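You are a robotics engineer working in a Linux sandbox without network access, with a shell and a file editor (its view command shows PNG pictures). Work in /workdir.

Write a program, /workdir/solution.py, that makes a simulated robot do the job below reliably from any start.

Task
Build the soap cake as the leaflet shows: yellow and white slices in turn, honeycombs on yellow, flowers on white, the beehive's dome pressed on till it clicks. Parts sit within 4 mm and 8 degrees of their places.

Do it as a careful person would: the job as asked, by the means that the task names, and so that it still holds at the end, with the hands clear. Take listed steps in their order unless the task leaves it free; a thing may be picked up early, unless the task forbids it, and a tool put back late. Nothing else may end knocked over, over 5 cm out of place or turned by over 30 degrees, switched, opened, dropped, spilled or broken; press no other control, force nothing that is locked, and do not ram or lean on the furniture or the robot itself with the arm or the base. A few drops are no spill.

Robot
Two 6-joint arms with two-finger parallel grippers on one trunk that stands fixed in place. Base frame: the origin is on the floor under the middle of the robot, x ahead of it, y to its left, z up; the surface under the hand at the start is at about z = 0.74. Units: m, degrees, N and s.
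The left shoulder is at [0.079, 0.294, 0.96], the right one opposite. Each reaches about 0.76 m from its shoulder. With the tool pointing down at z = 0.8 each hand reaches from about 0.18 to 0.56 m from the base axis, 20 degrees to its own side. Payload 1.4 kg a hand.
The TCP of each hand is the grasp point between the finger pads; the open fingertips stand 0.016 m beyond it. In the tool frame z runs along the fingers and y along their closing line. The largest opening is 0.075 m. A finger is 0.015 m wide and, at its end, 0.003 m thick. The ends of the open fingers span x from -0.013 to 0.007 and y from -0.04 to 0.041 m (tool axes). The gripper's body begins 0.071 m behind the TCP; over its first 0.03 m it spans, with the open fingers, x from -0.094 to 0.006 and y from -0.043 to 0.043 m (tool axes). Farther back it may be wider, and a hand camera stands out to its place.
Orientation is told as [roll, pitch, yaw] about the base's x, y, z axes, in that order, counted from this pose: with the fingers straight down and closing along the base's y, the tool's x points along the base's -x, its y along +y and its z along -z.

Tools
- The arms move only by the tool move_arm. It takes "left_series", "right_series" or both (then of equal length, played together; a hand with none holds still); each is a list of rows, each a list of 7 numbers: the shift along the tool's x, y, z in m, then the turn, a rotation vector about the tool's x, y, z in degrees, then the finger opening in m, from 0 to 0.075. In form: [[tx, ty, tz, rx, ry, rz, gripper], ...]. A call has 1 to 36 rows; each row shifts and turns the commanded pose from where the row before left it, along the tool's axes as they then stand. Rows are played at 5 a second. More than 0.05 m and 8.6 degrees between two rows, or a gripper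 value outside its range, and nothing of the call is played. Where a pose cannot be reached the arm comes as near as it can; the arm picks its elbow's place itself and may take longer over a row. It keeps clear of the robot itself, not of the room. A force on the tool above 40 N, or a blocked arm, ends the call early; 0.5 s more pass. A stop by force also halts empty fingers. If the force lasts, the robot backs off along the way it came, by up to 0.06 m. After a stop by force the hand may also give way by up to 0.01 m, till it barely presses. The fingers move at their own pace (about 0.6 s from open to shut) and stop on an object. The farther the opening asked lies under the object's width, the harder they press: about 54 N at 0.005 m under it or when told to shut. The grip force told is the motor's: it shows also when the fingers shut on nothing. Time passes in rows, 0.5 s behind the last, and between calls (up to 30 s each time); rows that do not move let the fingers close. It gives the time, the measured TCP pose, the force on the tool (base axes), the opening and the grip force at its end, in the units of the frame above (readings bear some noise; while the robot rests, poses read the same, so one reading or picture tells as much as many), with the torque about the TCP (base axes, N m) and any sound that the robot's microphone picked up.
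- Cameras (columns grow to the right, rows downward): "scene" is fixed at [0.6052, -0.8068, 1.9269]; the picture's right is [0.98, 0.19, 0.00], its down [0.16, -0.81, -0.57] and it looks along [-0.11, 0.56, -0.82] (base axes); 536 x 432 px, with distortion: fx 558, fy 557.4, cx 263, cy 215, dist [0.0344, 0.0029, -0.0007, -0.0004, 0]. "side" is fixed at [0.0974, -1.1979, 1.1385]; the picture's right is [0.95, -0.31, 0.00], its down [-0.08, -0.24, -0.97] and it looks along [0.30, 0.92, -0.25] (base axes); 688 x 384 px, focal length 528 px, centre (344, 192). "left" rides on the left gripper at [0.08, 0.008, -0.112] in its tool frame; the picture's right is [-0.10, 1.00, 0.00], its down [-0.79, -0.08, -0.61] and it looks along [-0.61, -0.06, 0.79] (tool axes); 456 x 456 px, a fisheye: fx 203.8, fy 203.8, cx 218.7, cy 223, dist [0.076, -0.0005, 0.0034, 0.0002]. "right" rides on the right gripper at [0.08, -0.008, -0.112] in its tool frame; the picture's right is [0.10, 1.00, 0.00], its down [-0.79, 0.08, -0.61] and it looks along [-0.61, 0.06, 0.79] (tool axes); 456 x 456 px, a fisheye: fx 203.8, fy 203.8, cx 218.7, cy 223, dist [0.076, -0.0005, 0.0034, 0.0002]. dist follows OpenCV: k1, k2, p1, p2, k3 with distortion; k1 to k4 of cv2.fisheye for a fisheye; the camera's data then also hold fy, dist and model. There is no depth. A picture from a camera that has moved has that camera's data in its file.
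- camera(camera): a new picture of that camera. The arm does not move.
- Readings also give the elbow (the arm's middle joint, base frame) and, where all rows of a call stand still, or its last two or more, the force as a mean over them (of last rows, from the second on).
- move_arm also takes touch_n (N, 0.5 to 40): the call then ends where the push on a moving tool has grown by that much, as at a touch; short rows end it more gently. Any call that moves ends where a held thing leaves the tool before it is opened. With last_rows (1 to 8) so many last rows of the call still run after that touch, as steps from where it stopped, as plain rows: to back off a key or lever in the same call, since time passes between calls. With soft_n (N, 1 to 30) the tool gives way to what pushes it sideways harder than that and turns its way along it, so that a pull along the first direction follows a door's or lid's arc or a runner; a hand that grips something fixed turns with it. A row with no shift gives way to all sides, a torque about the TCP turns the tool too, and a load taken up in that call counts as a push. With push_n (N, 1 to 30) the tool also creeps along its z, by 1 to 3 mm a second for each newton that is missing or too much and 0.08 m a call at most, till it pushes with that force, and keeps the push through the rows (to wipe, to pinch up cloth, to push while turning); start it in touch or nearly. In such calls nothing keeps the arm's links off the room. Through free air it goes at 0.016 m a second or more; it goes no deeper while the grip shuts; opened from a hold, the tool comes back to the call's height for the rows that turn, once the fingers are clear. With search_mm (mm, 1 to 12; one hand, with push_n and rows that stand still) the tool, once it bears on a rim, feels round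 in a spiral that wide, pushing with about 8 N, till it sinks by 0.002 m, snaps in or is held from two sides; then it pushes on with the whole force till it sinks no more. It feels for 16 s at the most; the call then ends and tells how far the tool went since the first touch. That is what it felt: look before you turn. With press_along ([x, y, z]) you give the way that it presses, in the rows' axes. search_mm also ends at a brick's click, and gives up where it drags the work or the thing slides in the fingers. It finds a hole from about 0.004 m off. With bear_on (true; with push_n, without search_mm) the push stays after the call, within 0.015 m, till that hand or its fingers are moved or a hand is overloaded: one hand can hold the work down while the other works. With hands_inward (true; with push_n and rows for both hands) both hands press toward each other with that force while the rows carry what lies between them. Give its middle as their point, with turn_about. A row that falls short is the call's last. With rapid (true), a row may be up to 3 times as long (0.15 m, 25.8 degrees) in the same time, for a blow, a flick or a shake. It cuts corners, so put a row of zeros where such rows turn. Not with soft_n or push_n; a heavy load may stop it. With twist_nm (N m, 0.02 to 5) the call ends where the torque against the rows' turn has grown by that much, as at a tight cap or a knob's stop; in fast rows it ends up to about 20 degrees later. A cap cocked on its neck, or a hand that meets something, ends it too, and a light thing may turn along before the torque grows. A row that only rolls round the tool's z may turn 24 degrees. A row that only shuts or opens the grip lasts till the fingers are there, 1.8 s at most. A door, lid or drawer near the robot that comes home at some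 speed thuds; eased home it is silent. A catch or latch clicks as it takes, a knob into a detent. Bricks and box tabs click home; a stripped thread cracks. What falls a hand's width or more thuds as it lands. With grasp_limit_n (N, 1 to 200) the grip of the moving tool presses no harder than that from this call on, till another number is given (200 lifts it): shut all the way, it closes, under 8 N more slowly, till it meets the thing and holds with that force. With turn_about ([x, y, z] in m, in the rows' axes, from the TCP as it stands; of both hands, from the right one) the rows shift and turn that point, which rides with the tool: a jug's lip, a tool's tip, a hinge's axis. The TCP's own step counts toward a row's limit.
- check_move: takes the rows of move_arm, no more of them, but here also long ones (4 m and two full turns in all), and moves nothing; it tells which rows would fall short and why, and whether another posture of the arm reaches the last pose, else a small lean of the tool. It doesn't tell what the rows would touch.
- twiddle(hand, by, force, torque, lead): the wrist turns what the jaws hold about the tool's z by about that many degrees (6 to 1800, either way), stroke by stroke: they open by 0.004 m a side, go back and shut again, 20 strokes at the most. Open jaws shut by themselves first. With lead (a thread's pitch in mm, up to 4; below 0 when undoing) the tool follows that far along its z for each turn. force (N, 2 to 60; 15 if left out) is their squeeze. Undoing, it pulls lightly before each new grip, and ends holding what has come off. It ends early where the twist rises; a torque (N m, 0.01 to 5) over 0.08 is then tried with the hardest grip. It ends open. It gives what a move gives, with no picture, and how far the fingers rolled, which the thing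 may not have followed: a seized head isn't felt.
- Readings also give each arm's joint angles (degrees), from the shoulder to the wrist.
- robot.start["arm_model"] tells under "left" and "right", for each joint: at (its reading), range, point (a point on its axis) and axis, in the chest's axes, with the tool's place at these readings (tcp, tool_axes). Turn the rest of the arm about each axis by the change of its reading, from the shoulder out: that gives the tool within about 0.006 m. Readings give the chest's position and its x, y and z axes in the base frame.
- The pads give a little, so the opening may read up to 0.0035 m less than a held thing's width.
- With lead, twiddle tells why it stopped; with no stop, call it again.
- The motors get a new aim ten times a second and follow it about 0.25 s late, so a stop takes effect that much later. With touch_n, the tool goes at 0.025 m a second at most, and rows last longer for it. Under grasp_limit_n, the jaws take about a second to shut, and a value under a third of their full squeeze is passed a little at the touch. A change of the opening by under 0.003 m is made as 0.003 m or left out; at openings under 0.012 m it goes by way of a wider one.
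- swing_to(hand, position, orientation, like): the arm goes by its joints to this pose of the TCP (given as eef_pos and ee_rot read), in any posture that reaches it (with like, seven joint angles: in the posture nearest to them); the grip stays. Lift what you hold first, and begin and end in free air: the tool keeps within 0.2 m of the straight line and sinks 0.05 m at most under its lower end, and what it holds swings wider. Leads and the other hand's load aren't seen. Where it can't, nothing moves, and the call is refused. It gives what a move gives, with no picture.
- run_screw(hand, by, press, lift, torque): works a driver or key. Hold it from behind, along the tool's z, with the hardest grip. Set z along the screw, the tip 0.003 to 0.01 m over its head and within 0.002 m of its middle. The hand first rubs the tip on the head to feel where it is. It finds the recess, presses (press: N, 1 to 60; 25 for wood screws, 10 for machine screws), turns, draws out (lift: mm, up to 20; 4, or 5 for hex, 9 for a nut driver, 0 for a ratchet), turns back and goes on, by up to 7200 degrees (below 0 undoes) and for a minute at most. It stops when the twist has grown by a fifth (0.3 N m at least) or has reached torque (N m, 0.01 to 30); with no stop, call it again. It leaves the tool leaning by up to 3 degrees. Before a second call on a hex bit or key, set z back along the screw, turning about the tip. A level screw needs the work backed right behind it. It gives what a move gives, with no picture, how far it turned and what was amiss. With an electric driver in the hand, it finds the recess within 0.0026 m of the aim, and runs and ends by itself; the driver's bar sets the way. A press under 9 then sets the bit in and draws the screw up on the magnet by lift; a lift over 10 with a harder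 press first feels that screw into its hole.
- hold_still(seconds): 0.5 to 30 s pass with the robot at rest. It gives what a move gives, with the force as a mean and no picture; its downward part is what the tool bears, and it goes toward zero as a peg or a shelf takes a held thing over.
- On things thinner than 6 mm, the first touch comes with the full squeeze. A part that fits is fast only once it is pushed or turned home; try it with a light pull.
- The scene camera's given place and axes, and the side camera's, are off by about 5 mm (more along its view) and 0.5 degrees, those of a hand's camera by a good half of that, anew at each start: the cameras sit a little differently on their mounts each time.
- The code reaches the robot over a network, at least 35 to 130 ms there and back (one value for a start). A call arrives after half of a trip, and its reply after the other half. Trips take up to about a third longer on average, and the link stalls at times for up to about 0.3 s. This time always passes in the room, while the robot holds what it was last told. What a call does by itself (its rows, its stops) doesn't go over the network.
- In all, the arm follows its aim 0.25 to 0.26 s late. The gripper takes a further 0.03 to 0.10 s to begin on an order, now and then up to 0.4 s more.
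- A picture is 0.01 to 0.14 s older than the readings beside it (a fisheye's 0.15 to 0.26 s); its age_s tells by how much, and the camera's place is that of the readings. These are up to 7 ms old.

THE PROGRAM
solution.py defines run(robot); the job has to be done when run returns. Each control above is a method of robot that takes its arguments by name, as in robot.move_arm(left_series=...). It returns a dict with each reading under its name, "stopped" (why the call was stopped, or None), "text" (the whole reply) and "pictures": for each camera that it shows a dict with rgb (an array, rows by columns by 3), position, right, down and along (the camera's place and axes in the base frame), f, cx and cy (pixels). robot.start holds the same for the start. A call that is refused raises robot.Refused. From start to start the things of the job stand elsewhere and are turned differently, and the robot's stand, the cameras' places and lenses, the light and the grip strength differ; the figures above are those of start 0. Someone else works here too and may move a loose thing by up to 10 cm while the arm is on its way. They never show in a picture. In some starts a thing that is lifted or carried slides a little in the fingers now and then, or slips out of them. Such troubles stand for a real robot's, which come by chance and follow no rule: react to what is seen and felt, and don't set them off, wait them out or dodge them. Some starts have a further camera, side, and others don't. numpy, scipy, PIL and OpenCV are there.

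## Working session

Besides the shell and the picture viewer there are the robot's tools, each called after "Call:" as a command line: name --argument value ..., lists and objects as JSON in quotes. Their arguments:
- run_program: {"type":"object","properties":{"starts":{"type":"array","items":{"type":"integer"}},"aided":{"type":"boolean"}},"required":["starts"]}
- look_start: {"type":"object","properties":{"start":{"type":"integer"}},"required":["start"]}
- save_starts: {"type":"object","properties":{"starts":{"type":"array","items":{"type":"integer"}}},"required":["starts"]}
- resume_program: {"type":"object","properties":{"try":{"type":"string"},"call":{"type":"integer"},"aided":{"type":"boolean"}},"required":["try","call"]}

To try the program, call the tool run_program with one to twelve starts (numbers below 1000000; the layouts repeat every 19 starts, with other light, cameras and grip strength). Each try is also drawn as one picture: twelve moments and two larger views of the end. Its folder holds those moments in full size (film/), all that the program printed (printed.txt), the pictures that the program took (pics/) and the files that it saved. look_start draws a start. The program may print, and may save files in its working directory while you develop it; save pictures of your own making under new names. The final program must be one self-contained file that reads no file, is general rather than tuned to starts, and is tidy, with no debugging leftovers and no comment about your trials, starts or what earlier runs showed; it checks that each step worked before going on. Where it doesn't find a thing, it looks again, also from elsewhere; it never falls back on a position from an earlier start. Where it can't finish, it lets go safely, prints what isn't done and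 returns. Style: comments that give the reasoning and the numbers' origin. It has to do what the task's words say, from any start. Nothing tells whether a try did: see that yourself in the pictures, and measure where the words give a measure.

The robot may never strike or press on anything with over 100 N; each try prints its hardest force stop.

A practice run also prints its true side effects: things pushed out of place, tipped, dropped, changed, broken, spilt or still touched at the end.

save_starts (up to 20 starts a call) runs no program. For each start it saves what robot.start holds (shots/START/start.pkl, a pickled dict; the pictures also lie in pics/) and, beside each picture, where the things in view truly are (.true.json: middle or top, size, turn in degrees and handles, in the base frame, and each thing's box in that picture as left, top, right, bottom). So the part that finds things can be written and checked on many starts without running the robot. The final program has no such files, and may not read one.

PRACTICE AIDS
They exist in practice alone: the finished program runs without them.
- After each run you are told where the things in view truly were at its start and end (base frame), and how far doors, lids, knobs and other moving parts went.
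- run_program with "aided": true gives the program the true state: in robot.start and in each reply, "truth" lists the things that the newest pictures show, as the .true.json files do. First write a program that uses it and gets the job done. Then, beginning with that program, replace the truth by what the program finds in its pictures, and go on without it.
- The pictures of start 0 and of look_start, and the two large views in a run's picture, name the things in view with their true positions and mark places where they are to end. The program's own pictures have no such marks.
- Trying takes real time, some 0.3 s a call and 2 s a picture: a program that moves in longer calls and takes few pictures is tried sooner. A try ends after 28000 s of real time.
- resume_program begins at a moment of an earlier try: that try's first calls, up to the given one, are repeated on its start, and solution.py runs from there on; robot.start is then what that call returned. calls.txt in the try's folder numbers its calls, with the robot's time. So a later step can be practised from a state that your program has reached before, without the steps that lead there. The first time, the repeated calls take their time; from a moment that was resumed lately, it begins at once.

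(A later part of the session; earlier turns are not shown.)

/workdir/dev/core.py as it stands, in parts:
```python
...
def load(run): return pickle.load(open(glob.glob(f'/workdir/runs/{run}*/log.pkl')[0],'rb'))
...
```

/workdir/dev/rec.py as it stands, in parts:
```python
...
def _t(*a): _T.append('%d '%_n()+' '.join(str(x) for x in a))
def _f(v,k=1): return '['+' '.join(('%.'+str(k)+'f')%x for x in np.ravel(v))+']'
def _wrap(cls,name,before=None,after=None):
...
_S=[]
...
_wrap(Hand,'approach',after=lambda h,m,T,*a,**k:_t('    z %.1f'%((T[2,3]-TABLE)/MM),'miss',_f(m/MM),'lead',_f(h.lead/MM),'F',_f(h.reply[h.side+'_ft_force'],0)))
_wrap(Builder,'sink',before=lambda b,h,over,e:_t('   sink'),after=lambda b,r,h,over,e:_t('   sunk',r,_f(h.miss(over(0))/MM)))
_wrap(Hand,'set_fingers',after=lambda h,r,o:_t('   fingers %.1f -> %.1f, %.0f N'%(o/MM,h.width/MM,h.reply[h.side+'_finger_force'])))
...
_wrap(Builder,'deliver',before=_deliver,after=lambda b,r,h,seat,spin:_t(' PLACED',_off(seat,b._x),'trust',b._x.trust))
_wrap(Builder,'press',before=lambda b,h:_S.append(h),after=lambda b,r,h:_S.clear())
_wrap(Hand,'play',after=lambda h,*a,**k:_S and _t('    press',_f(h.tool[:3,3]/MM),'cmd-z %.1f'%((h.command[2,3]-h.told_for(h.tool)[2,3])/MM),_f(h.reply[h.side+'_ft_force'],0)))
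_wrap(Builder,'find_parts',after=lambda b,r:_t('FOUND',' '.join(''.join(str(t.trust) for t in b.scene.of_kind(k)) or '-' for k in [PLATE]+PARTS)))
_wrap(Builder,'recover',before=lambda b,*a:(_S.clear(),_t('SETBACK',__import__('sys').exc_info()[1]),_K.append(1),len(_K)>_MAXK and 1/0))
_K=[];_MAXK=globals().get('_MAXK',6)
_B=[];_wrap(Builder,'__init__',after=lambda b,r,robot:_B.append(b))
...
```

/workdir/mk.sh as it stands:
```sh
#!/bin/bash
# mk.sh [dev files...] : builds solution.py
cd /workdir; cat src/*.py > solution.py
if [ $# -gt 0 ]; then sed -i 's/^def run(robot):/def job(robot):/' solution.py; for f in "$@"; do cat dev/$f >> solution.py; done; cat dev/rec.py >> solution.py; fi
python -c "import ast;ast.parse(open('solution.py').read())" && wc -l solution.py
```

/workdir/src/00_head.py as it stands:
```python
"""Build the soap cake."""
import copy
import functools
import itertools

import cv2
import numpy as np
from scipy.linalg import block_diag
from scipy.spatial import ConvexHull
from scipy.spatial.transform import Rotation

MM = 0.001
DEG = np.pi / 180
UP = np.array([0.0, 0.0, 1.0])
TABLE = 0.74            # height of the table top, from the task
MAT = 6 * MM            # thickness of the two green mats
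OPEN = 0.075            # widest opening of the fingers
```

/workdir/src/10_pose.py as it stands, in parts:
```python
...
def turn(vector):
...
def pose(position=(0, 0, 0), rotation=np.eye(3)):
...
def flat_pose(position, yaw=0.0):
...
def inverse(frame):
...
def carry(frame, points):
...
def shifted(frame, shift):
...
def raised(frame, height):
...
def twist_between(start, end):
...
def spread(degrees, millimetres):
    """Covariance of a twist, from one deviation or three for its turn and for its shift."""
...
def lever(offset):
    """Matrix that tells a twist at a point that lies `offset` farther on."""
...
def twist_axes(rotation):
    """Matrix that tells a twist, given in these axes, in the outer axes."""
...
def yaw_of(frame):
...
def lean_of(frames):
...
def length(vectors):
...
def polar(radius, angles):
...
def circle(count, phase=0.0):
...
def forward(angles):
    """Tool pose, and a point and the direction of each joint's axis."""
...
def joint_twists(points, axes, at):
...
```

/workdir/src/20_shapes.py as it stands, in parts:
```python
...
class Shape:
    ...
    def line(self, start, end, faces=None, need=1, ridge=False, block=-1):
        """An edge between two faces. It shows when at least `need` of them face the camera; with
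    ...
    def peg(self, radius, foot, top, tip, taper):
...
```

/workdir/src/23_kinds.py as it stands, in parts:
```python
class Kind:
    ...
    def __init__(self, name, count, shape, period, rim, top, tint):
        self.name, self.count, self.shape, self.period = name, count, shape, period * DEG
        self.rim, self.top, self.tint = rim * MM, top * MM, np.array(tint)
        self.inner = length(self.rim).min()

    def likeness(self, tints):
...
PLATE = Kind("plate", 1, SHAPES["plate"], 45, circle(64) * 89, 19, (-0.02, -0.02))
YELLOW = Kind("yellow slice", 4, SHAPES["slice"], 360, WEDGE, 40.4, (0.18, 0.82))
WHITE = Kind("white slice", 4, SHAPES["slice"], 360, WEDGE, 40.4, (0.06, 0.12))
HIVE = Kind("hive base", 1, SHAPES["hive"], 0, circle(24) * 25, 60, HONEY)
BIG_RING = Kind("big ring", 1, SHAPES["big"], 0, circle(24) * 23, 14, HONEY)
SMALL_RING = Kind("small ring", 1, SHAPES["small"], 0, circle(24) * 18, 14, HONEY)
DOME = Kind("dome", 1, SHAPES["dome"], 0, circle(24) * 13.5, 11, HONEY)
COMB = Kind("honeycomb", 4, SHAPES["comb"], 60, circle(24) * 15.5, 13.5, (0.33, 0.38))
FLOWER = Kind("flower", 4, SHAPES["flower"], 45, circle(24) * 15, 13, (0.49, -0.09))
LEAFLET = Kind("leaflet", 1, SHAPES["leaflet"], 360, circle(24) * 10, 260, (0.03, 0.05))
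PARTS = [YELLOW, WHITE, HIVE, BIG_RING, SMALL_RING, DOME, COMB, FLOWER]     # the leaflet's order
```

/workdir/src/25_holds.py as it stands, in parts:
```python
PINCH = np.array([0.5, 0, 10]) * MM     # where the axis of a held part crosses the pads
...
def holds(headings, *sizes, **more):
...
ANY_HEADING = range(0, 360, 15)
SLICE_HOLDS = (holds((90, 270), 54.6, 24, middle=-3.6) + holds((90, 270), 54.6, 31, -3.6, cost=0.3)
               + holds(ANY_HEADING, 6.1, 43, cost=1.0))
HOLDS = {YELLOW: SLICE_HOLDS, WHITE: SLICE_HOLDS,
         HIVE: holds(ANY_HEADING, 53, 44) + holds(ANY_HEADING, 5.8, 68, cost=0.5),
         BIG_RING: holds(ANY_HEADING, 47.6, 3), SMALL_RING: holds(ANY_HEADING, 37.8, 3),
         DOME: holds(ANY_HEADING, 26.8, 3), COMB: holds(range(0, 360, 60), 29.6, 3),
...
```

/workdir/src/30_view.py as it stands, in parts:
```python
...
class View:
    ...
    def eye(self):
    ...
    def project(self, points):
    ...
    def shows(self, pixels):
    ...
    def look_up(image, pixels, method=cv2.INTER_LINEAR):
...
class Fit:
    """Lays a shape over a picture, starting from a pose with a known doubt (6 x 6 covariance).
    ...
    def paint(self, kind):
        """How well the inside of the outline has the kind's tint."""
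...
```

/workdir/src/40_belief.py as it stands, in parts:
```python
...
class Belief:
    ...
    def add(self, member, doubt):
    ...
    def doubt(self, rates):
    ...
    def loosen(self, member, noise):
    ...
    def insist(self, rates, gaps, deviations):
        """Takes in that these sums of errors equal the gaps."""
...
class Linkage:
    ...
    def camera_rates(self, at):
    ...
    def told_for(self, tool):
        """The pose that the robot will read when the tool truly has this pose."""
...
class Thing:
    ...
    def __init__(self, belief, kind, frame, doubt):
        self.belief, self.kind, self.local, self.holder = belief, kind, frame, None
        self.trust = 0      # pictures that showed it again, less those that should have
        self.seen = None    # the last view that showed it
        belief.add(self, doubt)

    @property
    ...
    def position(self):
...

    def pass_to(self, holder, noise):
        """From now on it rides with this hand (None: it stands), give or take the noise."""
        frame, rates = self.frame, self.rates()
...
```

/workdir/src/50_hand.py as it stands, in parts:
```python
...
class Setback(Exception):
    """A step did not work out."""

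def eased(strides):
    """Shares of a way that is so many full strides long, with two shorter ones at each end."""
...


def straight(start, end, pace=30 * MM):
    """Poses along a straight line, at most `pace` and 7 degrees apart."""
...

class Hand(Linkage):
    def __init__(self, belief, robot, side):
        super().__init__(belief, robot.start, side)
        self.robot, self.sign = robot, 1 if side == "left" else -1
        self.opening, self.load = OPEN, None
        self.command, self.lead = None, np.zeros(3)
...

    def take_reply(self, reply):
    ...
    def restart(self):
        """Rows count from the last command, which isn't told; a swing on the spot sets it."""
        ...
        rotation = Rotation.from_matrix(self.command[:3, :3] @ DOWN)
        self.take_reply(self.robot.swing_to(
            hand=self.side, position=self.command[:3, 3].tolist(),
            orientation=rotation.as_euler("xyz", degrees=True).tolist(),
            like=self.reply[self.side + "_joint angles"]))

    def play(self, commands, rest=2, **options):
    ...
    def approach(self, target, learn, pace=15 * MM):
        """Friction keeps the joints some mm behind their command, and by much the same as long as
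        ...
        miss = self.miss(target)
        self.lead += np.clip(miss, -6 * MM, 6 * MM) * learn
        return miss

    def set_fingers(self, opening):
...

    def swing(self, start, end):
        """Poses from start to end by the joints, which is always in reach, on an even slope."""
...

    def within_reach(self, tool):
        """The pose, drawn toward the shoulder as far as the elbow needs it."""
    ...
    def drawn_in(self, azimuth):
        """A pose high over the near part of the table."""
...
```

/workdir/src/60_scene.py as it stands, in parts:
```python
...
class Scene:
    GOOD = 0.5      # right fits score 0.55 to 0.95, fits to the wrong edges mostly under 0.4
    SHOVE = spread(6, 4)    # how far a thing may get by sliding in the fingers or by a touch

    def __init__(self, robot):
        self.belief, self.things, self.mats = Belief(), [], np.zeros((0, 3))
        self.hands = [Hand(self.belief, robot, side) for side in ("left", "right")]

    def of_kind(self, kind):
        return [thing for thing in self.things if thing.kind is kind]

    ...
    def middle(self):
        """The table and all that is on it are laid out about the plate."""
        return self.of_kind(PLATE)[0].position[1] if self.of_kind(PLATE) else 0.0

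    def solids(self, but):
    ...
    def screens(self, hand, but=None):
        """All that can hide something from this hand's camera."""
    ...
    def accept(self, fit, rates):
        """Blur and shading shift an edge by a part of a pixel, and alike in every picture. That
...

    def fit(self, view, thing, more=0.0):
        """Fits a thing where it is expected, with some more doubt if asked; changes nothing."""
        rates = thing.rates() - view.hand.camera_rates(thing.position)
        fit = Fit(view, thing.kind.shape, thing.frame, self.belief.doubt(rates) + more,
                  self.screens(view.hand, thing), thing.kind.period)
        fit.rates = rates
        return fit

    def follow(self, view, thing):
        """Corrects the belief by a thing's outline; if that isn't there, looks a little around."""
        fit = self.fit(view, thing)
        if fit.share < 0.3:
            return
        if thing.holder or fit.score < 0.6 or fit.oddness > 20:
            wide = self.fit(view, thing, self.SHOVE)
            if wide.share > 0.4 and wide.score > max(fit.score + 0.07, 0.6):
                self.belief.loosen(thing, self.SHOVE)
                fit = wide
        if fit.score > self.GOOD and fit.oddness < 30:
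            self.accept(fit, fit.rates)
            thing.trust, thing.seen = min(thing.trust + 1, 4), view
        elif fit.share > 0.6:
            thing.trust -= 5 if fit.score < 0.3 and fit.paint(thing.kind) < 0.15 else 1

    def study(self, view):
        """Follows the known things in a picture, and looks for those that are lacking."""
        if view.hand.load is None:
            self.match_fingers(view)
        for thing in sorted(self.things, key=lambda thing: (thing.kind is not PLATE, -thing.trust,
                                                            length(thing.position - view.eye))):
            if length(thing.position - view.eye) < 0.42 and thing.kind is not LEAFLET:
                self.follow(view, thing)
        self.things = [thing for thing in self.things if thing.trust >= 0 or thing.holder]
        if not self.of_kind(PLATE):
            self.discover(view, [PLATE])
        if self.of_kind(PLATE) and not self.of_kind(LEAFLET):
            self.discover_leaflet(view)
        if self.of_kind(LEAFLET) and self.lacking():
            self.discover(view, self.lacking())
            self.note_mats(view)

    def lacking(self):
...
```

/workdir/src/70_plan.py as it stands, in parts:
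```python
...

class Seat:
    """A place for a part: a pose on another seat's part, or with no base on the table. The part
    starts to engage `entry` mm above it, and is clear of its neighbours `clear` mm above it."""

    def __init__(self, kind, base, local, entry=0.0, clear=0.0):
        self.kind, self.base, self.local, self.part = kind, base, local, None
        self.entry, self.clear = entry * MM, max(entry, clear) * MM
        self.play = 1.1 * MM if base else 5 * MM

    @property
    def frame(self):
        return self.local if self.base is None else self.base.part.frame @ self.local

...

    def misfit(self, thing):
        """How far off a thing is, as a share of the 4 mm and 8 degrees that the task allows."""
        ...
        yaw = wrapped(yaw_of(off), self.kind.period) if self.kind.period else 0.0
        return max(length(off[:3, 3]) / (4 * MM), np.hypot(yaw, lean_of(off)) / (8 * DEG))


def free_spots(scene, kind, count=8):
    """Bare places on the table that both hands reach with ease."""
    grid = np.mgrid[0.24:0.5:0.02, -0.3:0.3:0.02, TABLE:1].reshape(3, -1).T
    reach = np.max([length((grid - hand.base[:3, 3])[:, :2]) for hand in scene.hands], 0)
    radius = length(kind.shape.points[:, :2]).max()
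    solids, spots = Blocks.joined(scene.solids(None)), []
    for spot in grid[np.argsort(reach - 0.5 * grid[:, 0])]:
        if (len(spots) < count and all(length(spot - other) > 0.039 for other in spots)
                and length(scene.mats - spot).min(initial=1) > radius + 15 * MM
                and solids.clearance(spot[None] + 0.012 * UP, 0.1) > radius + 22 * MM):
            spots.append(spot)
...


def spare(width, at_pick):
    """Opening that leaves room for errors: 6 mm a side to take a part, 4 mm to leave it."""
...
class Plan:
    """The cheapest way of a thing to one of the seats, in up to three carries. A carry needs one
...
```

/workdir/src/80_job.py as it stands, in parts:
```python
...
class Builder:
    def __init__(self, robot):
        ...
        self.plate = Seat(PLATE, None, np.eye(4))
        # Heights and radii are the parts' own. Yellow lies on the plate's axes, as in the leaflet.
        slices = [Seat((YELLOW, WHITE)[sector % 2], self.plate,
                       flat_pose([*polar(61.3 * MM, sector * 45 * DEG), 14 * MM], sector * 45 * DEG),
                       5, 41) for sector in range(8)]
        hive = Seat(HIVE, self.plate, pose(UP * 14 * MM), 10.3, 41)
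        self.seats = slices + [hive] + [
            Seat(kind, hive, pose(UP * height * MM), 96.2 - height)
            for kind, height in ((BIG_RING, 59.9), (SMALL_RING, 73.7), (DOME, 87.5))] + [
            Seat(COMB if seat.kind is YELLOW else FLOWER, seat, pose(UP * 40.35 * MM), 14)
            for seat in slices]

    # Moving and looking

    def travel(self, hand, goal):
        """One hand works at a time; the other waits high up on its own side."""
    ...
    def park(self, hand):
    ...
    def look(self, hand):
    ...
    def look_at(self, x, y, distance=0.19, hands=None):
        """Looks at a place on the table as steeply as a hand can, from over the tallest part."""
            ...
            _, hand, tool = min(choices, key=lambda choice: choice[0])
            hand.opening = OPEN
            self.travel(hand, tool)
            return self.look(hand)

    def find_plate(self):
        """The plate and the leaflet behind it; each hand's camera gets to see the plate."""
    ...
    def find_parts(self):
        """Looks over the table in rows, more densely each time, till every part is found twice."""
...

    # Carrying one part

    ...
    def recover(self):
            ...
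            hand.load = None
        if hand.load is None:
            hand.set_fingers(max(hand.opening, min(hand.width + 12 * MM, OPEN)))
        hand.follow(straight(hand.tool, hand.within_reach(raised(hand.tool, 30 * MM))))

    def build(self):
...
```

```bash
cd /workdir && cp -r src /tmp/src_ctx3 && python - <<'EOF'
import re
def sub(path, old, new, count=1):
    s=open(path).read(); assert old in s,(path,old[:60]); open(path,'w').write(s.replace(old,new,count))

# ---- belief
sub('src/40_belief.py','''        self.seen = None    # the last view that showed it
''','''        self.seen = None    # the last view that showed it
        self.seated = False
''')
sub('src/40_belief.py','''    def pass_to(self, holder, noise):''','''    def loosen(self, noise):
        """It may have moved by itself, by this much (in base axes)."""
        axes = twist_axes(np.eye(3) if self.holder is None else self.holder.tool[:3, :3])
        self.belief.loosen(self, axes.T @ noise @ axes)

    def pass_to(self, holder, noise):''')
open('src/40_belief.py','a').write('''class Swell:
    """The share by which a kind of thing looks larger than its shape, and so nearer than it is.
    Without it, many like pictures of one thing would make a wrong distance seem certain."""

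    def __init__(self, belief, kind):
        self.share = 0.0
        belief.add(self, np.eye(1) * (0.15 * MM / kind.inner) ** 2)

    def correct(self, step):
        self.share += step[0]


''')

# ---- hand
sub('src/50_hand.py','''class Hand(Linkage):
''','''class Hand(Linkage):
    # N m per radian: the joints' lag behind their command against the force read, when pressing.
    STIFFNESS = np.array([300, 330, 250, 20, 14, 8])

''')
sub('src/50_hand.py','''        self.take_reply(self.robot.swing_to(
            hand=self.side, position=self.command[:3, 3].tolist(),
            orientation=rotation.as_euler("xyz", degrees=True).tolist(),
            like=self.reply[self.side + "_joint angles"]))
''','''        with contextlib.suppress(self.robot.Refused):
            self.take_reply(self.robot.swing_to(
                hand=self.side, position=self.command[:3, 3].tolist(),
                orientation=rotation.as_euler("xyz", degrees=True).tolist(),
                like=self.reply[self.side + "_joint angles"]))
''')
sub('src/00_head.py','import copy\n','import contextlib\nimport copy\n')
sub('src/50_hand.py','''        self.lead += np.clip(miss, -6 * MM, 6 * MM) * learn
        return miss
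''','''        self.lead = np.clip(self.lead + np.clip(miss, -6 * MM, 6 * MM) * learn, -14 * MM, 14 * MM)
        return miss

    def push_down(self, force):
        """Each joint is asked beyond its reading by its share of a force straight down at the load.
        A command that only lay deeper would bend the soft wrist and push sideways, too."""
        tool, points, axes = forward(self.angles)
        torques = -force * joint_twists(points, axes, carry(tool, self.load.local[:3, 3]))[5]
        command = self.told_base @ forward(self.angles + torques / self.STIFFNESS)[0]
        self.play(straight(self.command, command, 4 * MM), rest=3)

    def rise(self, height):
        self.play(straight(self.command, self.told_for(self.within_reach(raised(self.tool, height)))))
''')

# ---- scene
sub('src/60_scene.py','''    SHOVE = spread(6, 4)    # how far a thing may get by sliding in the fingers or by a touch
''','''    SHOVE = spread([4, 4, 8], [4, 4, 3])        # how far a standing thing may get by a touch
    SLIDE = spread(5, [1.5, 1.5, 4])            # a held thing slides mainly downward
''')
sub('src/60_scene.py','''side in ("left", "right")]
''','''side in ("left", "right")]
        self.swells = {kind: Swell(self.belief, kind) for kind in [PLATE] + PARTS}
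''')
sub('src/60_scene.py','''        """The table and all that is on it are laid out about the plate."""
        return self.of_kind(PLATE)[0].position[1] if self.of_kind(PLATE) else 0.0
''','''        """The table and all that is on it are laid out about the leaflet and the plate."""
        marks = self.of_kind(LEAFLET) + self.of_kind(PLATE)
        return marks[0].position[1] if marks else 0.0
''')
s=open('src/60_scene.py').read()
a=s.index('    def fit(self, view, thing, more');b=s.index('    def study(')
s=s[:a]+'''    def fit(self, view, thing, more=0.0):
        """Fits a thing where it is expected, with some more doubt if asked; changes nothing."""
        swell, toward = self.swells[thing.kind], view.eye - thing.position
        rates = (thing.rates() - view.hand.camera_rates(thing.position)
                 + self.belief.rates(swell, np.r_[0, 0, 0, toward][:, None]))
        fit = Fit(view, thing.kind.shape, shifted(thing.frame, toward * swell.share),
                  self.belief.doubt(rates) + more, self.screens(view.hand, thing), thing.kind.period)
        fit.rates = rates
        return fit

    def follow(self, view, thing):
        """Corrects the belief by a thing's outline; if that isn't there, looks a little around."""
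        fit = self.fit(view, thing)
        if fit.share < 0.3:
            return
        if thing.holder or fit.score < 0.6 or fit.oddness > 20:
            more = self.SLIDE if thing.holder else self.SHOVE
            wide = self.fit(view, thing, more)
            margin = 0.15 if thing.seated else -0.02 if fit.oddness > 20 else 0.07
            if wide.share > 0.4 and wide.score > max(fit.score + margin, 0.6):
                thing.loosen(more)
                fit = wide
        if fit.score > self.GOOD and fit.oddness < 30:
            self.accept(fit, fit.rates)
            thing.trust, thing.seen = min(thing.trust + 1, 4), view
        elif thing.holder:
            self.regain(view, thing, fit.score)
        elif fit.share > 0.6:
            gone = fit.score < 0.3 and (thing.kind is PLATE or fit.paint(thing.kind) < 0.15)
            thing.trust -= 5 if gone else not thing.seated

    def regain(self, view, thing, score):
        """A knock swings a held thing about the line between the pads, maybe far."""
        before, choices = thing.local, []
        for angle in np.r_[-40:0:8, 8:41:8] * DEG:
            thing.local = pose(PINCH, turn([0, angle, 0])) @ pose(-PINCH) @ before
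            choices.append((self.fit(view, thing, self.SLIDE), thing.local))
        fit, thing.local = max(choices, key=lambda choice: choice[0].score)
        if fit.share > 0.5 and fit.score > max(score + 0.15, 0.6):
            thing.loosen(self.SLIDE)
            self.accept(fit, fit.rates)
            thing.seen = view
        else:
            thing.local = before

    def ground(self, view, thing):
        """Takes in that a loose thing which doesn't lean stands on the table or on a mat."""
        around = view.project(thing.position + np.c_[circle(16), np.zeros(16)]
                              * (thing.kind.outer + 4 * MM))
        tints = view.look_up(view.tints, around)[view.shows(around)]
        green, grey = (tints[:, 0] < -0.15).any(), (length(tints) < 0.1).any()
        height = thing.position[2] - TABLE
        gap = MAT * (height > MAT / 2 if green == grey else green) - height
        if lean_of(thing.frame) < 3.5 * DEG and abs(gap) < (1.5 if green == grey else 4) * MM:
            level = flat_pose(thing.position + UP * gap, yaw_of(thing.frame))
            self.belief.insist(thing.rates()[[0, 1, 5]], twist_between(thing.frame, level)[[0, 1, 5]],
                               [0.3 * DEG, 0.3 * DEG, 0.2 * MM])

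'''+s[b:]
open('src/60_scene.py','w').write(s)
sub('src/23_kinds.py','''        self.inner = length(self.rim).min()
''','''        self.inner, self.outer = length(self.rim).min(), length(shape.points[:, :2]).max()
''')

# ---- plan
s=open('src/70_plan.py').read()
a=s.index('class Seat:');b=s.index('    @property\n    def frame')
s=s[:a]+'''class Seat:
    """A place for a part: a pose on another seat's part, or with no base on the table. On the way
    down the part passes gates: at each height (mm) it must be within that play (mm) of its line."""

    def __init__(self, kind, base, local, gates=((0, 5),)):
        self.kind, self.base, self.local, self.part = kind, base, local, None
        self.gates = np.array(gates) * MM

'''+s[b:]
s=s.replace('''def free_spots(''','''def free_spots(''',1)
s=s.replace('''(8 * DEG))

''','''(8 * DEG))

    def take(self, thing):
        """A seated part stands flat on its base; on a peg it has 0.4 mm of play, between the
        plate's ribs 1 mm."""
        base, self.part, thing.seated = self.base.part, thing, True
        rates = thing.rates() - lever(thing.position - base.position) @ base.rates()
        spin = yaw_of(inverse(self.frame) @ thing.frame)
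        gaps = twist_between(thing.frame, self.frame @ flat_pose((0, 0, 0), spin))
        play = (1.5 if self.kind in (YELLOW, WHITE) else 0.4) * MM
        thing.belief.insist(rates, gaps, [0.5 * DEG, 0.5 * DEG, 9, play, play, 0.3 * MM])

''',1)
s=s.replace('''    radius = length(kind.shape.points[:, :2]).max()
''','').replace('> radius +','> kind.outer +')
open('src/70_plan.py','w').write(s)

# ---- job
s=open('src/80_job.py').read()
a=s.index('        # Heights and radii');b=s.index('    # Moving and looking')
s=s[:a]+'''        # Heights and radii are the parts' own. Yellow lies on the plate's axes, as in the leaflet.
        # Slices pass their neighbours and then the ribs; the hive the slices and then its peg.
        slices = [Seat((YELLOW, WHITE)[sector % 2], self.plate,
                       flat_pose([*polar(61 * MM, sector * 45 * DEG), 14 * MM], sector * 45 * DEG),
                       [(40, 1.8), (5, 1.1)]) for sector in range(8)]
        hive = Seat(HIVE, self.plate, pose(UP * 14 * MM), [(40, 1.8), (10.3, 1.1)])
        self.seats = slices + [hive] + [
            Seat(kind, hive, pose(UP * height * MM), [(96.6 - height, 0.9)])
            for kind, height in ((BIG_RING, 60), (SMALL_RING, 74), (DOME, 88))] + [
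            Seat(COMB if seat.kind is YELLOW else FLOWER, seat, pose(UP * 40.2 * MM), [(14, 0.9)])
            for seat in slices]

'''+s[b:]
s=s.replace('''            hand.opening = OPEN
            self.travel(hand, tool)
''','''            if hand.load is None:
                hand.opening = OPEN
            self.travel(hand, tool)
''')
a=s.index('    # Carrying one part')
s=s[:a]+'''    def search_near(self, place):
        """Looks for a thing that has fallen or was moved, first round where it last was."""
        for offset in [(0, 0), (0.02, 0.02), *circle(4) * 0.09]:
            if self.scene.lacking():
                self.look_at(*place[:2] + offset, 0.17)
        self.find_parts()

    # Carrying one part

    def fetch(self, thing, hand, hold):
        depth = thing.kind.shape.height - hold.floor
        hand.opening = spare(hold.width, True)
        planned = thing.frame
        self.travel(hand, raised(planned @ hold.tool, depth + 30 * MM))
        for heights in ((depth + 15 * MM, depth + 4 * MM), (4 * MM, 0)):
            view = self.look(hand)
            if thing.seen is not view:
                thing.trust -= 1
                raise Setback(f"the {thing.kind.name} is not seen where it was")
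            if heights[-1]:
                self.scene.ground(view, thing)
            moved = twist_between(planned, thing.frame)
            if length(moved[3:]) > 6 * MM or length(moved[:3]) > 12 * DEG:
                raise Setback(f"the {thing.kind.name} lies otherwise than planned")
            for height in heights:
                hand.approach(raised(thing.frame @ hold.tool, height), 0.7)
        hand.set_fingers(0.0)
        # The fingers push it to their middle and square to their faces.
        thing.pass_to(hand, spread([2, 1.5, 3], [0.6, 2, 0.6]))
        hand.load, hand.hold, thing.seated = thing, copy.copy(hold), False
        if not hand.grips():
            raise Setback(f"the fingers shut to {hand.width / MM:.1f} mm on the {thing.kind.name}")
        hand.rise(30 * MM)
        self.check_load(hand)

    def check_load(self, hand):
        """Measures anew how the load sits in the fingers, and where all around it stands."""
        thing = hand.load
        thing.loosen(spread(0.5, 0.2))
        view = self.look(hand)
        if not hand.grips():
            raise Setback(f"the {thing.kind.name} has slipped out")
        hand.hold.tool = inverse(thing.local)
        return view

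    def deliver(self, hand, seat, spin):
        """Where the load is held up, it is tried again a little aside: first along the camera's
        sight, which is judged worst, then across it."""
        thing, top = hand.load, seat.gates[0, 0]
        for aside in np.array([(0, 0), (0, 0), (1.4, 0), (-1.4, 0), (0, 1.2), (0, -1.2)]) * MM:
            def over(height):
                tool = seat.frame @ spin @ inverse(thing.local)
                return shifted(tool, aside @ [np.cross(tool[:3, 1], UP), tool[:3, 1]] + UP * height)

            self.travel(hand, hand.within_reach(over(top + 28 * MM)))
            view = self.check_load(hand)
            if seat.base and not any(other.part and other.part.seen is view
                                     for other in [self.plate] + self.seats):
                raise Setback("the plate is not seen where it was")
            hand.approach(over(top + 17 * MM), 0.9)
            if self.lower(hand, over, seat):
                if thing.kind is DOME and seat.base:
                    self.press(hand, over)
                return self.release(hand)
        raise Jam(f"the {thing.kind.name} did not go down")

    def lower(self, hand, over, seat):
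        """Takes the load down through the gates; tells whether nothing held it up."""
        ends = [*seat.gates[1:, 0] + 17 * MM, 0.0]
        if seat.kind is DOME and seat.base:
            ends = [seat.gates[0, 0] - 5 * MM]      # its last mm need force
        for (gate, play), end in zip(seat.gates, ends):
            for attempt in range(5):
                if attempt:
                    hand.approach(over(gate + 18 * MM), 0)
                hand.approach(over(gate + 9 * MM), 0.6)
                self.check_load(hand)
                if length(hand.approach(over(gate + 3 * MM), 0.5)[:2]) < play * (1 + attempt / 4):
                    break
            start = max(gate - 5 * MM, end)
            for height in np.linspace(start, end, int(np.ceil((start - end) / (14 * MM))) + 1):
                miss = hand.approach(over(height), [0.3, 0.3, 0], 8 * MM)
                if miss[2] < -2 * MM:       # friction alone leaves it so high now and then
                    miss = hand.approach(over(height - 3 * MM), 0, 8 * MM) + 3 * MM * UP
                if miss[2] < -3 * MM:
                    return False
        return True

    def press(self, hand, over):
        """The task gives up to about 25 N for such a fit; the robot stops by itself at 40 N."""
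        for force in (8, 14, 20, 26, 32):
            hand.push_down(force)
            if "click" in hand.reply["text"]:
                hand.push_down(force)
                break
        hand.push_down(2)

    def release(self, hand):
        self.check_load(hand)
        thing, hand.load = hand.load, None
        thing.pass_to(None, spread(2, 1))
        hand.set_fingers(spare(hand.hold.width, False))
        hand.rise(thing.kind.shape.height - hand.hold.floor + 25 * MM)
        self.look(hand)

    def set_down(self, hand):
        """Puts the load on a free place of the table, where it settles flat."""
        plan = Plan(self.scene, hand.load, free_spots(self.scene, hand.load.kind))
        if plan.cost == np.inf:
            raise Setback("there is no free place on the table")
        self.deliver(hand, plan.seat, plan.spin)

    # Keeping track of the whole

    def is_filled(self, seat):
        if seat.part not in self.scene.things or seat.misfit(seat.part) > 1:
            seat.part = None
            for thing in self.scene.of_kind(seat.kind):
                if not thing.holder and seat.misfit(thing) < 0.75:
                    seat.take(thing)
        return seat.part is not None

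    def advance(self, seats):
        """One carry toward filling one of these seats."""
        kind, held = seats[0].kind, self.active.load
        loose = [held] if held else [thing for thing in self.scene.of_kind(kind)
                                     if all(thing is not seat.part for seat in self.seats)]
        if not loose:
            return self.find_parts()
        plan = min((Plan(self.scene, thing, seats) for thing in loose), key=lambda plan: plan.cost)
        if plan.cost < np.inf and not held:
            self.fetch(plan.thing, plan.hand, plan.hold)
            plan = Plan(self.scene, plan.thing, seats)
        if plan.cost == np.inf:
            raise Jam(f"no hold takes the {kind.name} to its place")
        self.deliver(plan.hand, plan.seat, plan.spin)

    def recover(self, setback):
        """Clears the hand, and finds again what has gone from its place."""
        print(setback)
        hand, place = self.active, self.active.tool[:3, 3]
        if hand.load and not hand.grips():
            self.scene.things.remove(hand.load)
            hand.load = None
        if hand.load is None:
            hand.set_fingers(max(hand.opening, spare(hand.hold.width, True) if hand.hold else 0))
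        hand.rise(30 * MM)
        if hand.load and (isinstance(setback, Jam) or self.scene.lacking()):
            self.set_down(hand)
        if self.plate.part not in self.scene.things:
            if hand.load:
                self.set_down(hand)
            self.find_plate()
        if hand.load is None:
            self.search_near(place)

    def fill(self, kind):
        seats, setback = [seat for seat in self.seats if seat.kind is kind], None
        for _ in range(8 + 4 * len(seats)):
            try:
                if setback:
                    self.recover(setback)
                setback, free = None, [seat for seat in seats if not self.is_filled(seat)]
                if not free:
                    return True
                self.advance(free)
            except Setback as error:
                setback = error
        return False

    def build(self):
        for hand in self.hands:
            hand.restart()
            hand.follow(hand.swing(hand.tool, hand.drawn_in(hand.sign * 20 * DEG)))
        self.find_plate()
        self.find_parts()
        for kind in PARTS:
            if not self.fill(kind):
                print("not done:", kind.name)
                break
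        self.park(self.active)


def run(robot):
    Builder(robot).build()
'''
open('src/80_job.py','w').write(s)
sub('src/50_hand.py','''def eased(''','''class Jam(Setback):
    """The load can't get to its seat as it is held."""


def eased(''')
sub('src/50_hand.py','self.opening, self.load = OPEN, None','self.opening, self.load, self.hold = OPEN, None, None')
sub('src/50_hand.py','''    def swing(self''','''    def grips(self):
        """Is the opening that of the hold? The pads give by up to 3.5 mm."""
        return max(self.hold.width - 5 * MM, MM) < self.width < self.hold.width + 3 * MM

    def swing(self''')
sub('src/25_holds.py','54.6, 24, middle=-3.6) + holds((90, 270), 54.6, 31, -3.6','55, 24, middle=-3.5) + holds((90, 270), 55, 31, -3.5')
sub('src/25_holds.py','ANY_HEADING, 53, 44','ANY_HEADING, 54, 44')
sub('src/25_holds.py','47.6, 3), SMALL_RING: holds(ANY_HEADING, 37.8','48, 3), SMALL_RING: holds(ANY_HEADING, 38')

# ---- tracing
sub('dev/rec.py','''_wrap(Builder,'sink',before=lambda b,h,over,e:_t('   sink'),after=lambda b,r,h,over,e:_t('   sunk',r,_f(h.miss(over(0))/MM)))''',
'''_wrap(Builder,'lower',after=lambda b,r,h,over,e:_t('   sunk',r,_f(h.miss(over(0))/MM)))
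_wrap(Scene,'ground',before=lambda s,v,t:_S2.append(t.frame),after=lambda s,r,v,t:_t('   ground z %.1f lean %.1f -> z %.1f'%((_S2[-1][2,3]-TABLE)/MM,lean_of(_S2[-1])/DEG,(t.position[2]-TABLE)/MM),'swell %.1f%%'%(100*s.swells[t.kind].share)))
_S2=[]
_wrap(Scene,'regain',after=lambda s,r,v,t,sc:_t('   regain from %.2f'%sc,t.seen is v))''')
sub('dev/rec.py','''_wrap(Builder,'press',before=lambda b,h:_S.append(h),after=lambda b,r,h:_S.clear())
_wrap(Hand,'play',after=lambda h,*a,**k:_S and _t('    press',_f(h.tool[:3,3]/MM),'cmd-z %.1f'%((h.command[2,3]-h.told_for(h.tool)[2,3])/MM),_f(h.reply[h.side+'_ft_force'],0)))''',
'''_wrap(Builder,'press',before=lambda b,h,over:_S.append(over))
_wrap(Hand,'push_down',after=lambda h,r,f:_t('    press',f,'miss',_f(h.miss(_S[-1](0))/MM),_f(h.reply[h.side+'_ft_force'],0),'w %.1f'%(h.width/MM)))''')
sub('dev/rec.py',"(_S.clear(),_t('SETBACK',__import__('sys').exc_info()[1])","(_t('SETBACK',a[0])")
sub('dev/rec.py',"get('_MAXK',6)","get('_MAXK',10)")
EOF
grep -n "text" dev/rec.py | head -3; grep -h "text" runs/013*/trace.txt | cut -d' ' -f2- | sort | uniq -c | head; ./mk.sh x_none.py; grep -h -m3 -i "sound\|thud" runs/013_start2/calls.txt | head -3; python -c "
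import pickle;L=pickle.load(open('runs/013_start2/log.pkl','rb'));print(L[131][2].keys());print(L[131][2]['text'][-400:])"
```

```text
37:    x=[l for l in h.reply['text'].split('\n') if not l.startswith(('left','right','chest','time'))]
38:    if x: _t('     text',x)
1785 solution.py
dict_keys(['stopped', 'text', 'time_s', 'left_eef_pos', 'left_ee_rot', 'left_ft_force', 'left_wrist_torque', 'left_width', 'left_finger_force', 'left_joint angles', 'left_elbow', 'right_eef_pos', 'right_ee_rot', 'right_ft_force', 'right_wrist_torque', 'right_width', 'right_finger_force', 'right_joint angles', 'right_elbow', 'chest position', 'chest axes', 'pictures'])
7, 1.0609]
right_eef_pos: [0.3139, -0.3933, 0.985]
right_ee_rot: [-0.3, 0.3, -25.7]
right_ft_force: [0.6, -0.1, -1.1]
right_wrist_torque: [0.01, -0.02, -0.03]
right_width: 0.0631
right_finger_force: 0.0
right_joint angles: [-20.8, 9.4, 0.0, 93.3, 77.6, 90.3, 4.9]
right_elbow: [0.119, -0.3219, 1.22]
chest position: [0.0, -0.0001, 0.96]
chest axes: [[1.0, 0.0, 0.0], [0.0, 1.0, 0.0], [0.0, 0.0, 1.0]]
```

```bash
cd /workdir && python - <<'EOF'
s=open('dev/rec.py').read()
s=s.replace("if not l.startswith(('left','right','chest','time'))]","if not l.startswith(('left','right','chest','time')) or 'sound' in l or 'click' in l]")
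open('dev/rec.py','w').write(s)
EOF
./mk.sh x_none.py; python -m pyflakes solution.py 2>&1 | head
```

```text
1785 solution.py
python3.13: No module named pyflakes
```

Call:
run_program --starts '[12,0,7]'

```text
start 12: the program ran to its end; ended at 889 s after 548 calls; force stops 0; side effects: none; picture: runs/014_start12/film.png
truly, at the start (base frame, m): cake plate middle [0.49, 0.055, 0.752], turned -90.0 degrees; soap honeycomb middle [0.242, -0.34, 0.747], turned 16.0 degrees; goat milk soap slice middle [0.444, 0.526, 0.767], turned 51.0 degrees; soap flower middle [0.553, -0.168, 0.753], turned -60.0 degrees; turmeric soap slice middle [0.318, 0.293, 0.767], turned -29.0 degrees; turmeric soap slice middle [0.682, 0.515, 0.767], turned 31.0 degrees; soap honeycomb middle [0.514, -0.402, 0.747], turned -67.0 degrees; goat milk soap slice middle [0.513, 0.22, 0.773], turned 175.0 degrees; goat milk soap slice middle [0.608, 0.343, 0.773], turned 95.0 degrees; turmeric soap slice middle [0.513, 0.31, 0.773], turned 180.0 degrees; soap honeycomb middle [0.518, -0.289, 0.753], turned 151.0 degrees; goat milk soap slice middle [0.463, 0.404, 0.773], turned 172.0 degrees; soap flower middle [0.394, -0.18, 0.753], turned -12.0 degrees; soap flower middle [0.489, -0.231, 0.753], turned -95.0 degrees; turmeric soap slice middle [0.407, 0.215, 0.773], turned -15.0 degrees; soap honeycomb middle [0.223, -0.241, 0.747], turned 35.0 degrees
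truly, at the end (base frame, m): cake plate middle [0.49, 0.055, 0.752], turned -90.0 degrees; soap honeycomb middle [0.49, -0.006, 0.803], turned -29.0 degrees; goat milk soap slice middle [0.532, 0.096, 0.781], turned 45.0 degrees; soap flower middle [0.553, -0.168, 0.753], turned -60.0 degrees; turmeric soap slice middle [0.49, -0.003, 0.781], turned -89.0 degrees; turmeric soap slice middle [0.548, 0.054, 0.781], turned -1.0 degrees; soap honeycomb middle [0.43, 0.056, 0.803], turned 1.0 degrees; goat milk soap slice middle [0.449, 0.014, 0.781], turned -136.0 degrees; goat milk soap slice middle [0.531, 0.014, 0.781], turned -45.0 degrees; turmeric soap slice middle [0.49, 0.112, 0.781], turned 90.0 degrees; soap honeycomb middle [0.49, 0.116, 0.803], turned 151.0 degrees; goat milk soap slice middle [0.449, 0.096, 0.781], turned 135.0 degrees; soap flower middle [0.394, -0.18, 0.753], turned -12.0 degrees; soap flower middle [0.489, -0.231, 0.753], turned -95.0 degrees; turmeric soap slice middle [0.433, 0.055, 0.781], turned -179.0 degrees; soap honeycomb middle [0.223, -0.241, 0.747], turned 35.0 degrees
no hold takes the honeycomb to its place
no hold takes the honeycomb to its place
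no hold takes the honeycomb to its place
no hold takes the honeycomb to its place
no hold takes the honeycomb to its place
no hold takes the honeycomb to its place
no hold takes the honeycomb to its place
no hold takes the honeycomb to its place
no hold takes the honeycomb to its place
no hold takes the honeycomb to its place
Traceback (most recent call last):
  File "solution.py", line 1780, in run
    try: job(r)
         ~~~^^^
  File "solution.py", line 1720, in job
    Builder(robot).build()
    ~~~~~~~~~~~~~~~~~~~~^^
  File "solution.py", line 1713, in build
    if not self.fill(kind):
           ~~~~~~~~~^^^^^^
  File "solution.py", line 1697, in fill
    self.recover(setback)
    ~~~~~~~~~~~~^^^^^^^^^
  File "solution.py", line 1739, in new
    if before: before(s,*a,**k)
               ~~~~~~^^^^^^^^^^
  File "solution.py", line 1775, in <lambda>
    _wrap(Builder,'recover',before=lambda b,*a:(_t('SETBACK',a[0]),_K.append(1),len(_K)>_MAXK and 1/0))
                                                                                                  ~^~
ZeroDivisionError: division by zero

real 1136 cpu 73 calls 549 seated 15

start 0: the program ran to its end; ended at 1864 s after 1105 calls; force stops 1, the hardest at 41 N; side effects: none; picture: runs/014_start0/film.png
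truly, at the start (base frame, m): cake plate middle [0.49, 0.055, 0.752], turned -90.0 degrees; soap honeycomb middle [0.369, -0.378, 0.747], turned 26.0 degrees; goat milk soap slice middle [0.425, 0.302, 0.773], turned 138.0 degrees; soap flower middle [0.2, 0.022, 0.747], turned 180.0 degrees; turmeric soap slice middle [0.625, 0.317, 0.773], turned 94.0 degrees; turmeric soap slice middle [0.295, 0.207, 0.767], turned -101.0 degrees; soap honeycomb middle [0.5, -0.304, 0.753], turned -151.0 degrees; goat milk soap slice middle [0.648, 0.105, 0.767], turned 174.0 degrees; goat milk soap slice middle [0.551, 0.428, 0.773], turned 71.0 degrees; turmeric soap slice middle [0.514, 0.31, 0.773], turned 180.0 degrees; soap honeycomb middle [0.528, 0.193, 0.753], turned 134.0 degrees; goat milk soap slice middle [0.486, 0.526, 0.767], turned -73.0 degrees; soap flower middle [0.407, -0.125, 0.753], turned -24.0 degrees; soap flower middle [0.48, -0.235, 0.753], turned -96.0 degrees; turmeric soap slice middle [0.755, 0.43, 0.767], turned -114.0 degrees; soap honeycomb middle [0.583, -0.192, 0.753], turned 177.0 degrees
truly, at the end (base frame, m): cake plate middle [0.49, 0.055, 0.752], turned -90.0 degrees; soap honeycomb middle [0.369, -0.378, 0.747], turned 26.0 degrees; goat milk soap slice middle [0.449, 0.097, 0.781], turned 134.0 degrees; soap flower middle [0.2, 0.022, 0.747], turned 180.0 degrees; turmeric soap slice middle [0.549, 0.055, 0.782], turned 1.0 degrees; turmeric soap slice middle [0.433, 0.055, 0.781], turned -179.0 degrees; soap honeycomb middle [0.5, -0.304, 0.753], turned -151.0 degrees; goat milk soap slice middle [0.531, 0.013, 0.781], turned -46.0 degrees; goat milk soap slice middle [0.531, 0.096, 0.781], turned 45.0 degrees; turmeric soap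 slice middle [0.491, 0.113, 0.782], turned 89.0 degrees; soap honeycomb middle [0.552, 0.188, 0.753], turned 135.0 degrees; goat milk soap slice middle [0.449, 0.013, 0.781], turned -134.0 degrees; soap flower middle [0.407, -0.125, 0.753], turned -24.0 degrees; soap flower middle [0.48, -0.235, 0.753], turned -96.0 degrees; turmeric soap slice middle [0.489, -0.004, 0.781], turned -91.0 degrees; soap honeycomb middle [0.583, -0.192, 0.753], turned 177.0 degrees
the left arm stopped: stopped in row 12 (left hand): the held thing left the tool; the commanded pose is now the measured one
the left arm stopped: stopped in row 7 (left hand): the held thing left the tool; the commanded pose is now the measured one
the right arm stopped: stopped in row 8 (right hand): the force on the tool passed its limit at 41 N (the readings are from after the stop); the commanded pose is now the measured one
the dome is not seen where it was
the dome is not seen where it was
not done: dome
real 2223 cpu 171 calls 1106 seated 11

start 7: the program ran to its end; ended at 40 s after 16 calls; force stops 0; side effects: none; picture: runs/014_start7/film.png
truly, at the start (base frame, m): cake plate middle [0.49, -0.045, 0.752], turned -90.0 degrees; soap honeycomb middle [0.281, -0.064, 0.747], turned -106.0 degrees; goat milk soap slice middle [0.522, 0.4, 0.767], turned 171.0 degrees; soap flower middle [0.263, -0.26, 0.747], turned -70.0 degrees; turmeric soap slice middle [0.402, 0.416, 0.767], turned -71.0 degrees; turmeric soap slice middle [0.312, 0.143, 0.767], turned 166.0 degrees; soap honeycomb middle [0.412, -0.256, 0.753], turned 177.0 degrees; goat milk soap slice middle [0.608, 0.127, 0.773], turned -56.0 degrees; goat milk soap slice middle [0.7, 0.372, 0.767], turned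 26.0 degrees; turmeric soap slice middle [0.514, 0.21, 0.773], turned 180.0 degrees; soap honeycomb middle [0.545, -0.194, 0.753], turned 97.0 degrees; goat milk soap slice middle [0.514, 0.3, 0.773], turned -175.0 degrees; soap flower middle [0.685, -0.358, 0.747], turned 174.0 degrees; soap flower middle [0.485, -0.337, 0.753], turned -95.0 degrees; turmeric soap slice middle [0.424, 0.223, 0.773], turned -46.0 degrees; soap honeycomb middle [0.345, -0.103, 0.747], turned 133.0 degrees
truly, at the end (base frame, m): cake plate middle [0.49, -0.045, 0.752], turned -90.0 degrees; soap honeycomb middle [0.281, -0.064, 0.747], turned -106.0 degrees; goat milk soap slice middle [0.522, 0.4, 0.767], turned 171.0 degrees; soap flower middle [0.263, -0.26, 0.747], turned -70.0 degrees; turmeric soap slice middle [0.402, 0.416, 0.767], turned -71.0 degrees; turmeric soap slice middle [0.312, 0.143, 0.767], turned 166.0 degrees; soap honeycomb middle [0.412, -0.256, 0.753], turned 177.0 degrees; goat milk soap slice middle [0.608, 0.127, 0.773], turned -56.0 degrees; goat milk soap slice middle [0.7, 0.372, 0.767], turned 26.0 degrees; turmeric soap slice middle [0.514, 0.21, 0.773], turned 180.0 degrees; soap honeycomb middle [0.545, -0.194, 0.753], turned 97.0 degrees; goat milk soap slice middle [0.514, 0.3, 0.773], turned -175.0 degrees; soap flower middle [0.685, -0.358, 0.747], turned 174.0 degrees; soap flower middle [0.485, -0.337, 0.753], turned -95.0 degrees; turmeric soap slice middle [0.424, 0.223, 0.773], turned -46.0 degrees; soap honeycomb middle [0.345, -0.103, 0.747], turned 133.0 degrees
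e "solution.py", line 1740, in new
    r=old(s,*a,**k)
  File "solution.py", line 1531, in find_parts
    self.look_at(x, self.scene.middle + y)
    ~~~~~~~~~~~~^^^^^^^^^^^^^^^^^^^^^^^^^^
  File "solution.py", line 1506, in look_at
    self.travel(hand, tool)
    ~~~~~~~~~~~^^^^^^^^^^^^
  File "solution.py", line 1483, in travel
    hand.follow(route(self.scene, hand, goal))
    ~~~~~~~~~~~^^^^^^^^^^^^^^^^^^^^^^^^^^^^^^^
  File "solution.py", line 1045, in follow
    self.play([self.told_for(tool) for tool in way])
    ~~~~~~~~~^^^^^^^^^^^^^^^^^^^^^^^^^^^^^^^^^^^^^^^
  File "solution.py", line 1740, in new
    r=old(s,*a,**k)
  File "solution.py", line 1041, in play
    raise Setback(f"the {self.side} arm stopped: {reason}")
<run_path>.Setback: the left arm stopped: stopped in row 20 (left hand): the arm was blocked (hand on something outside); the commanded pose is now the measured one

real 37 cpu 7 calls 17 seated 0
```

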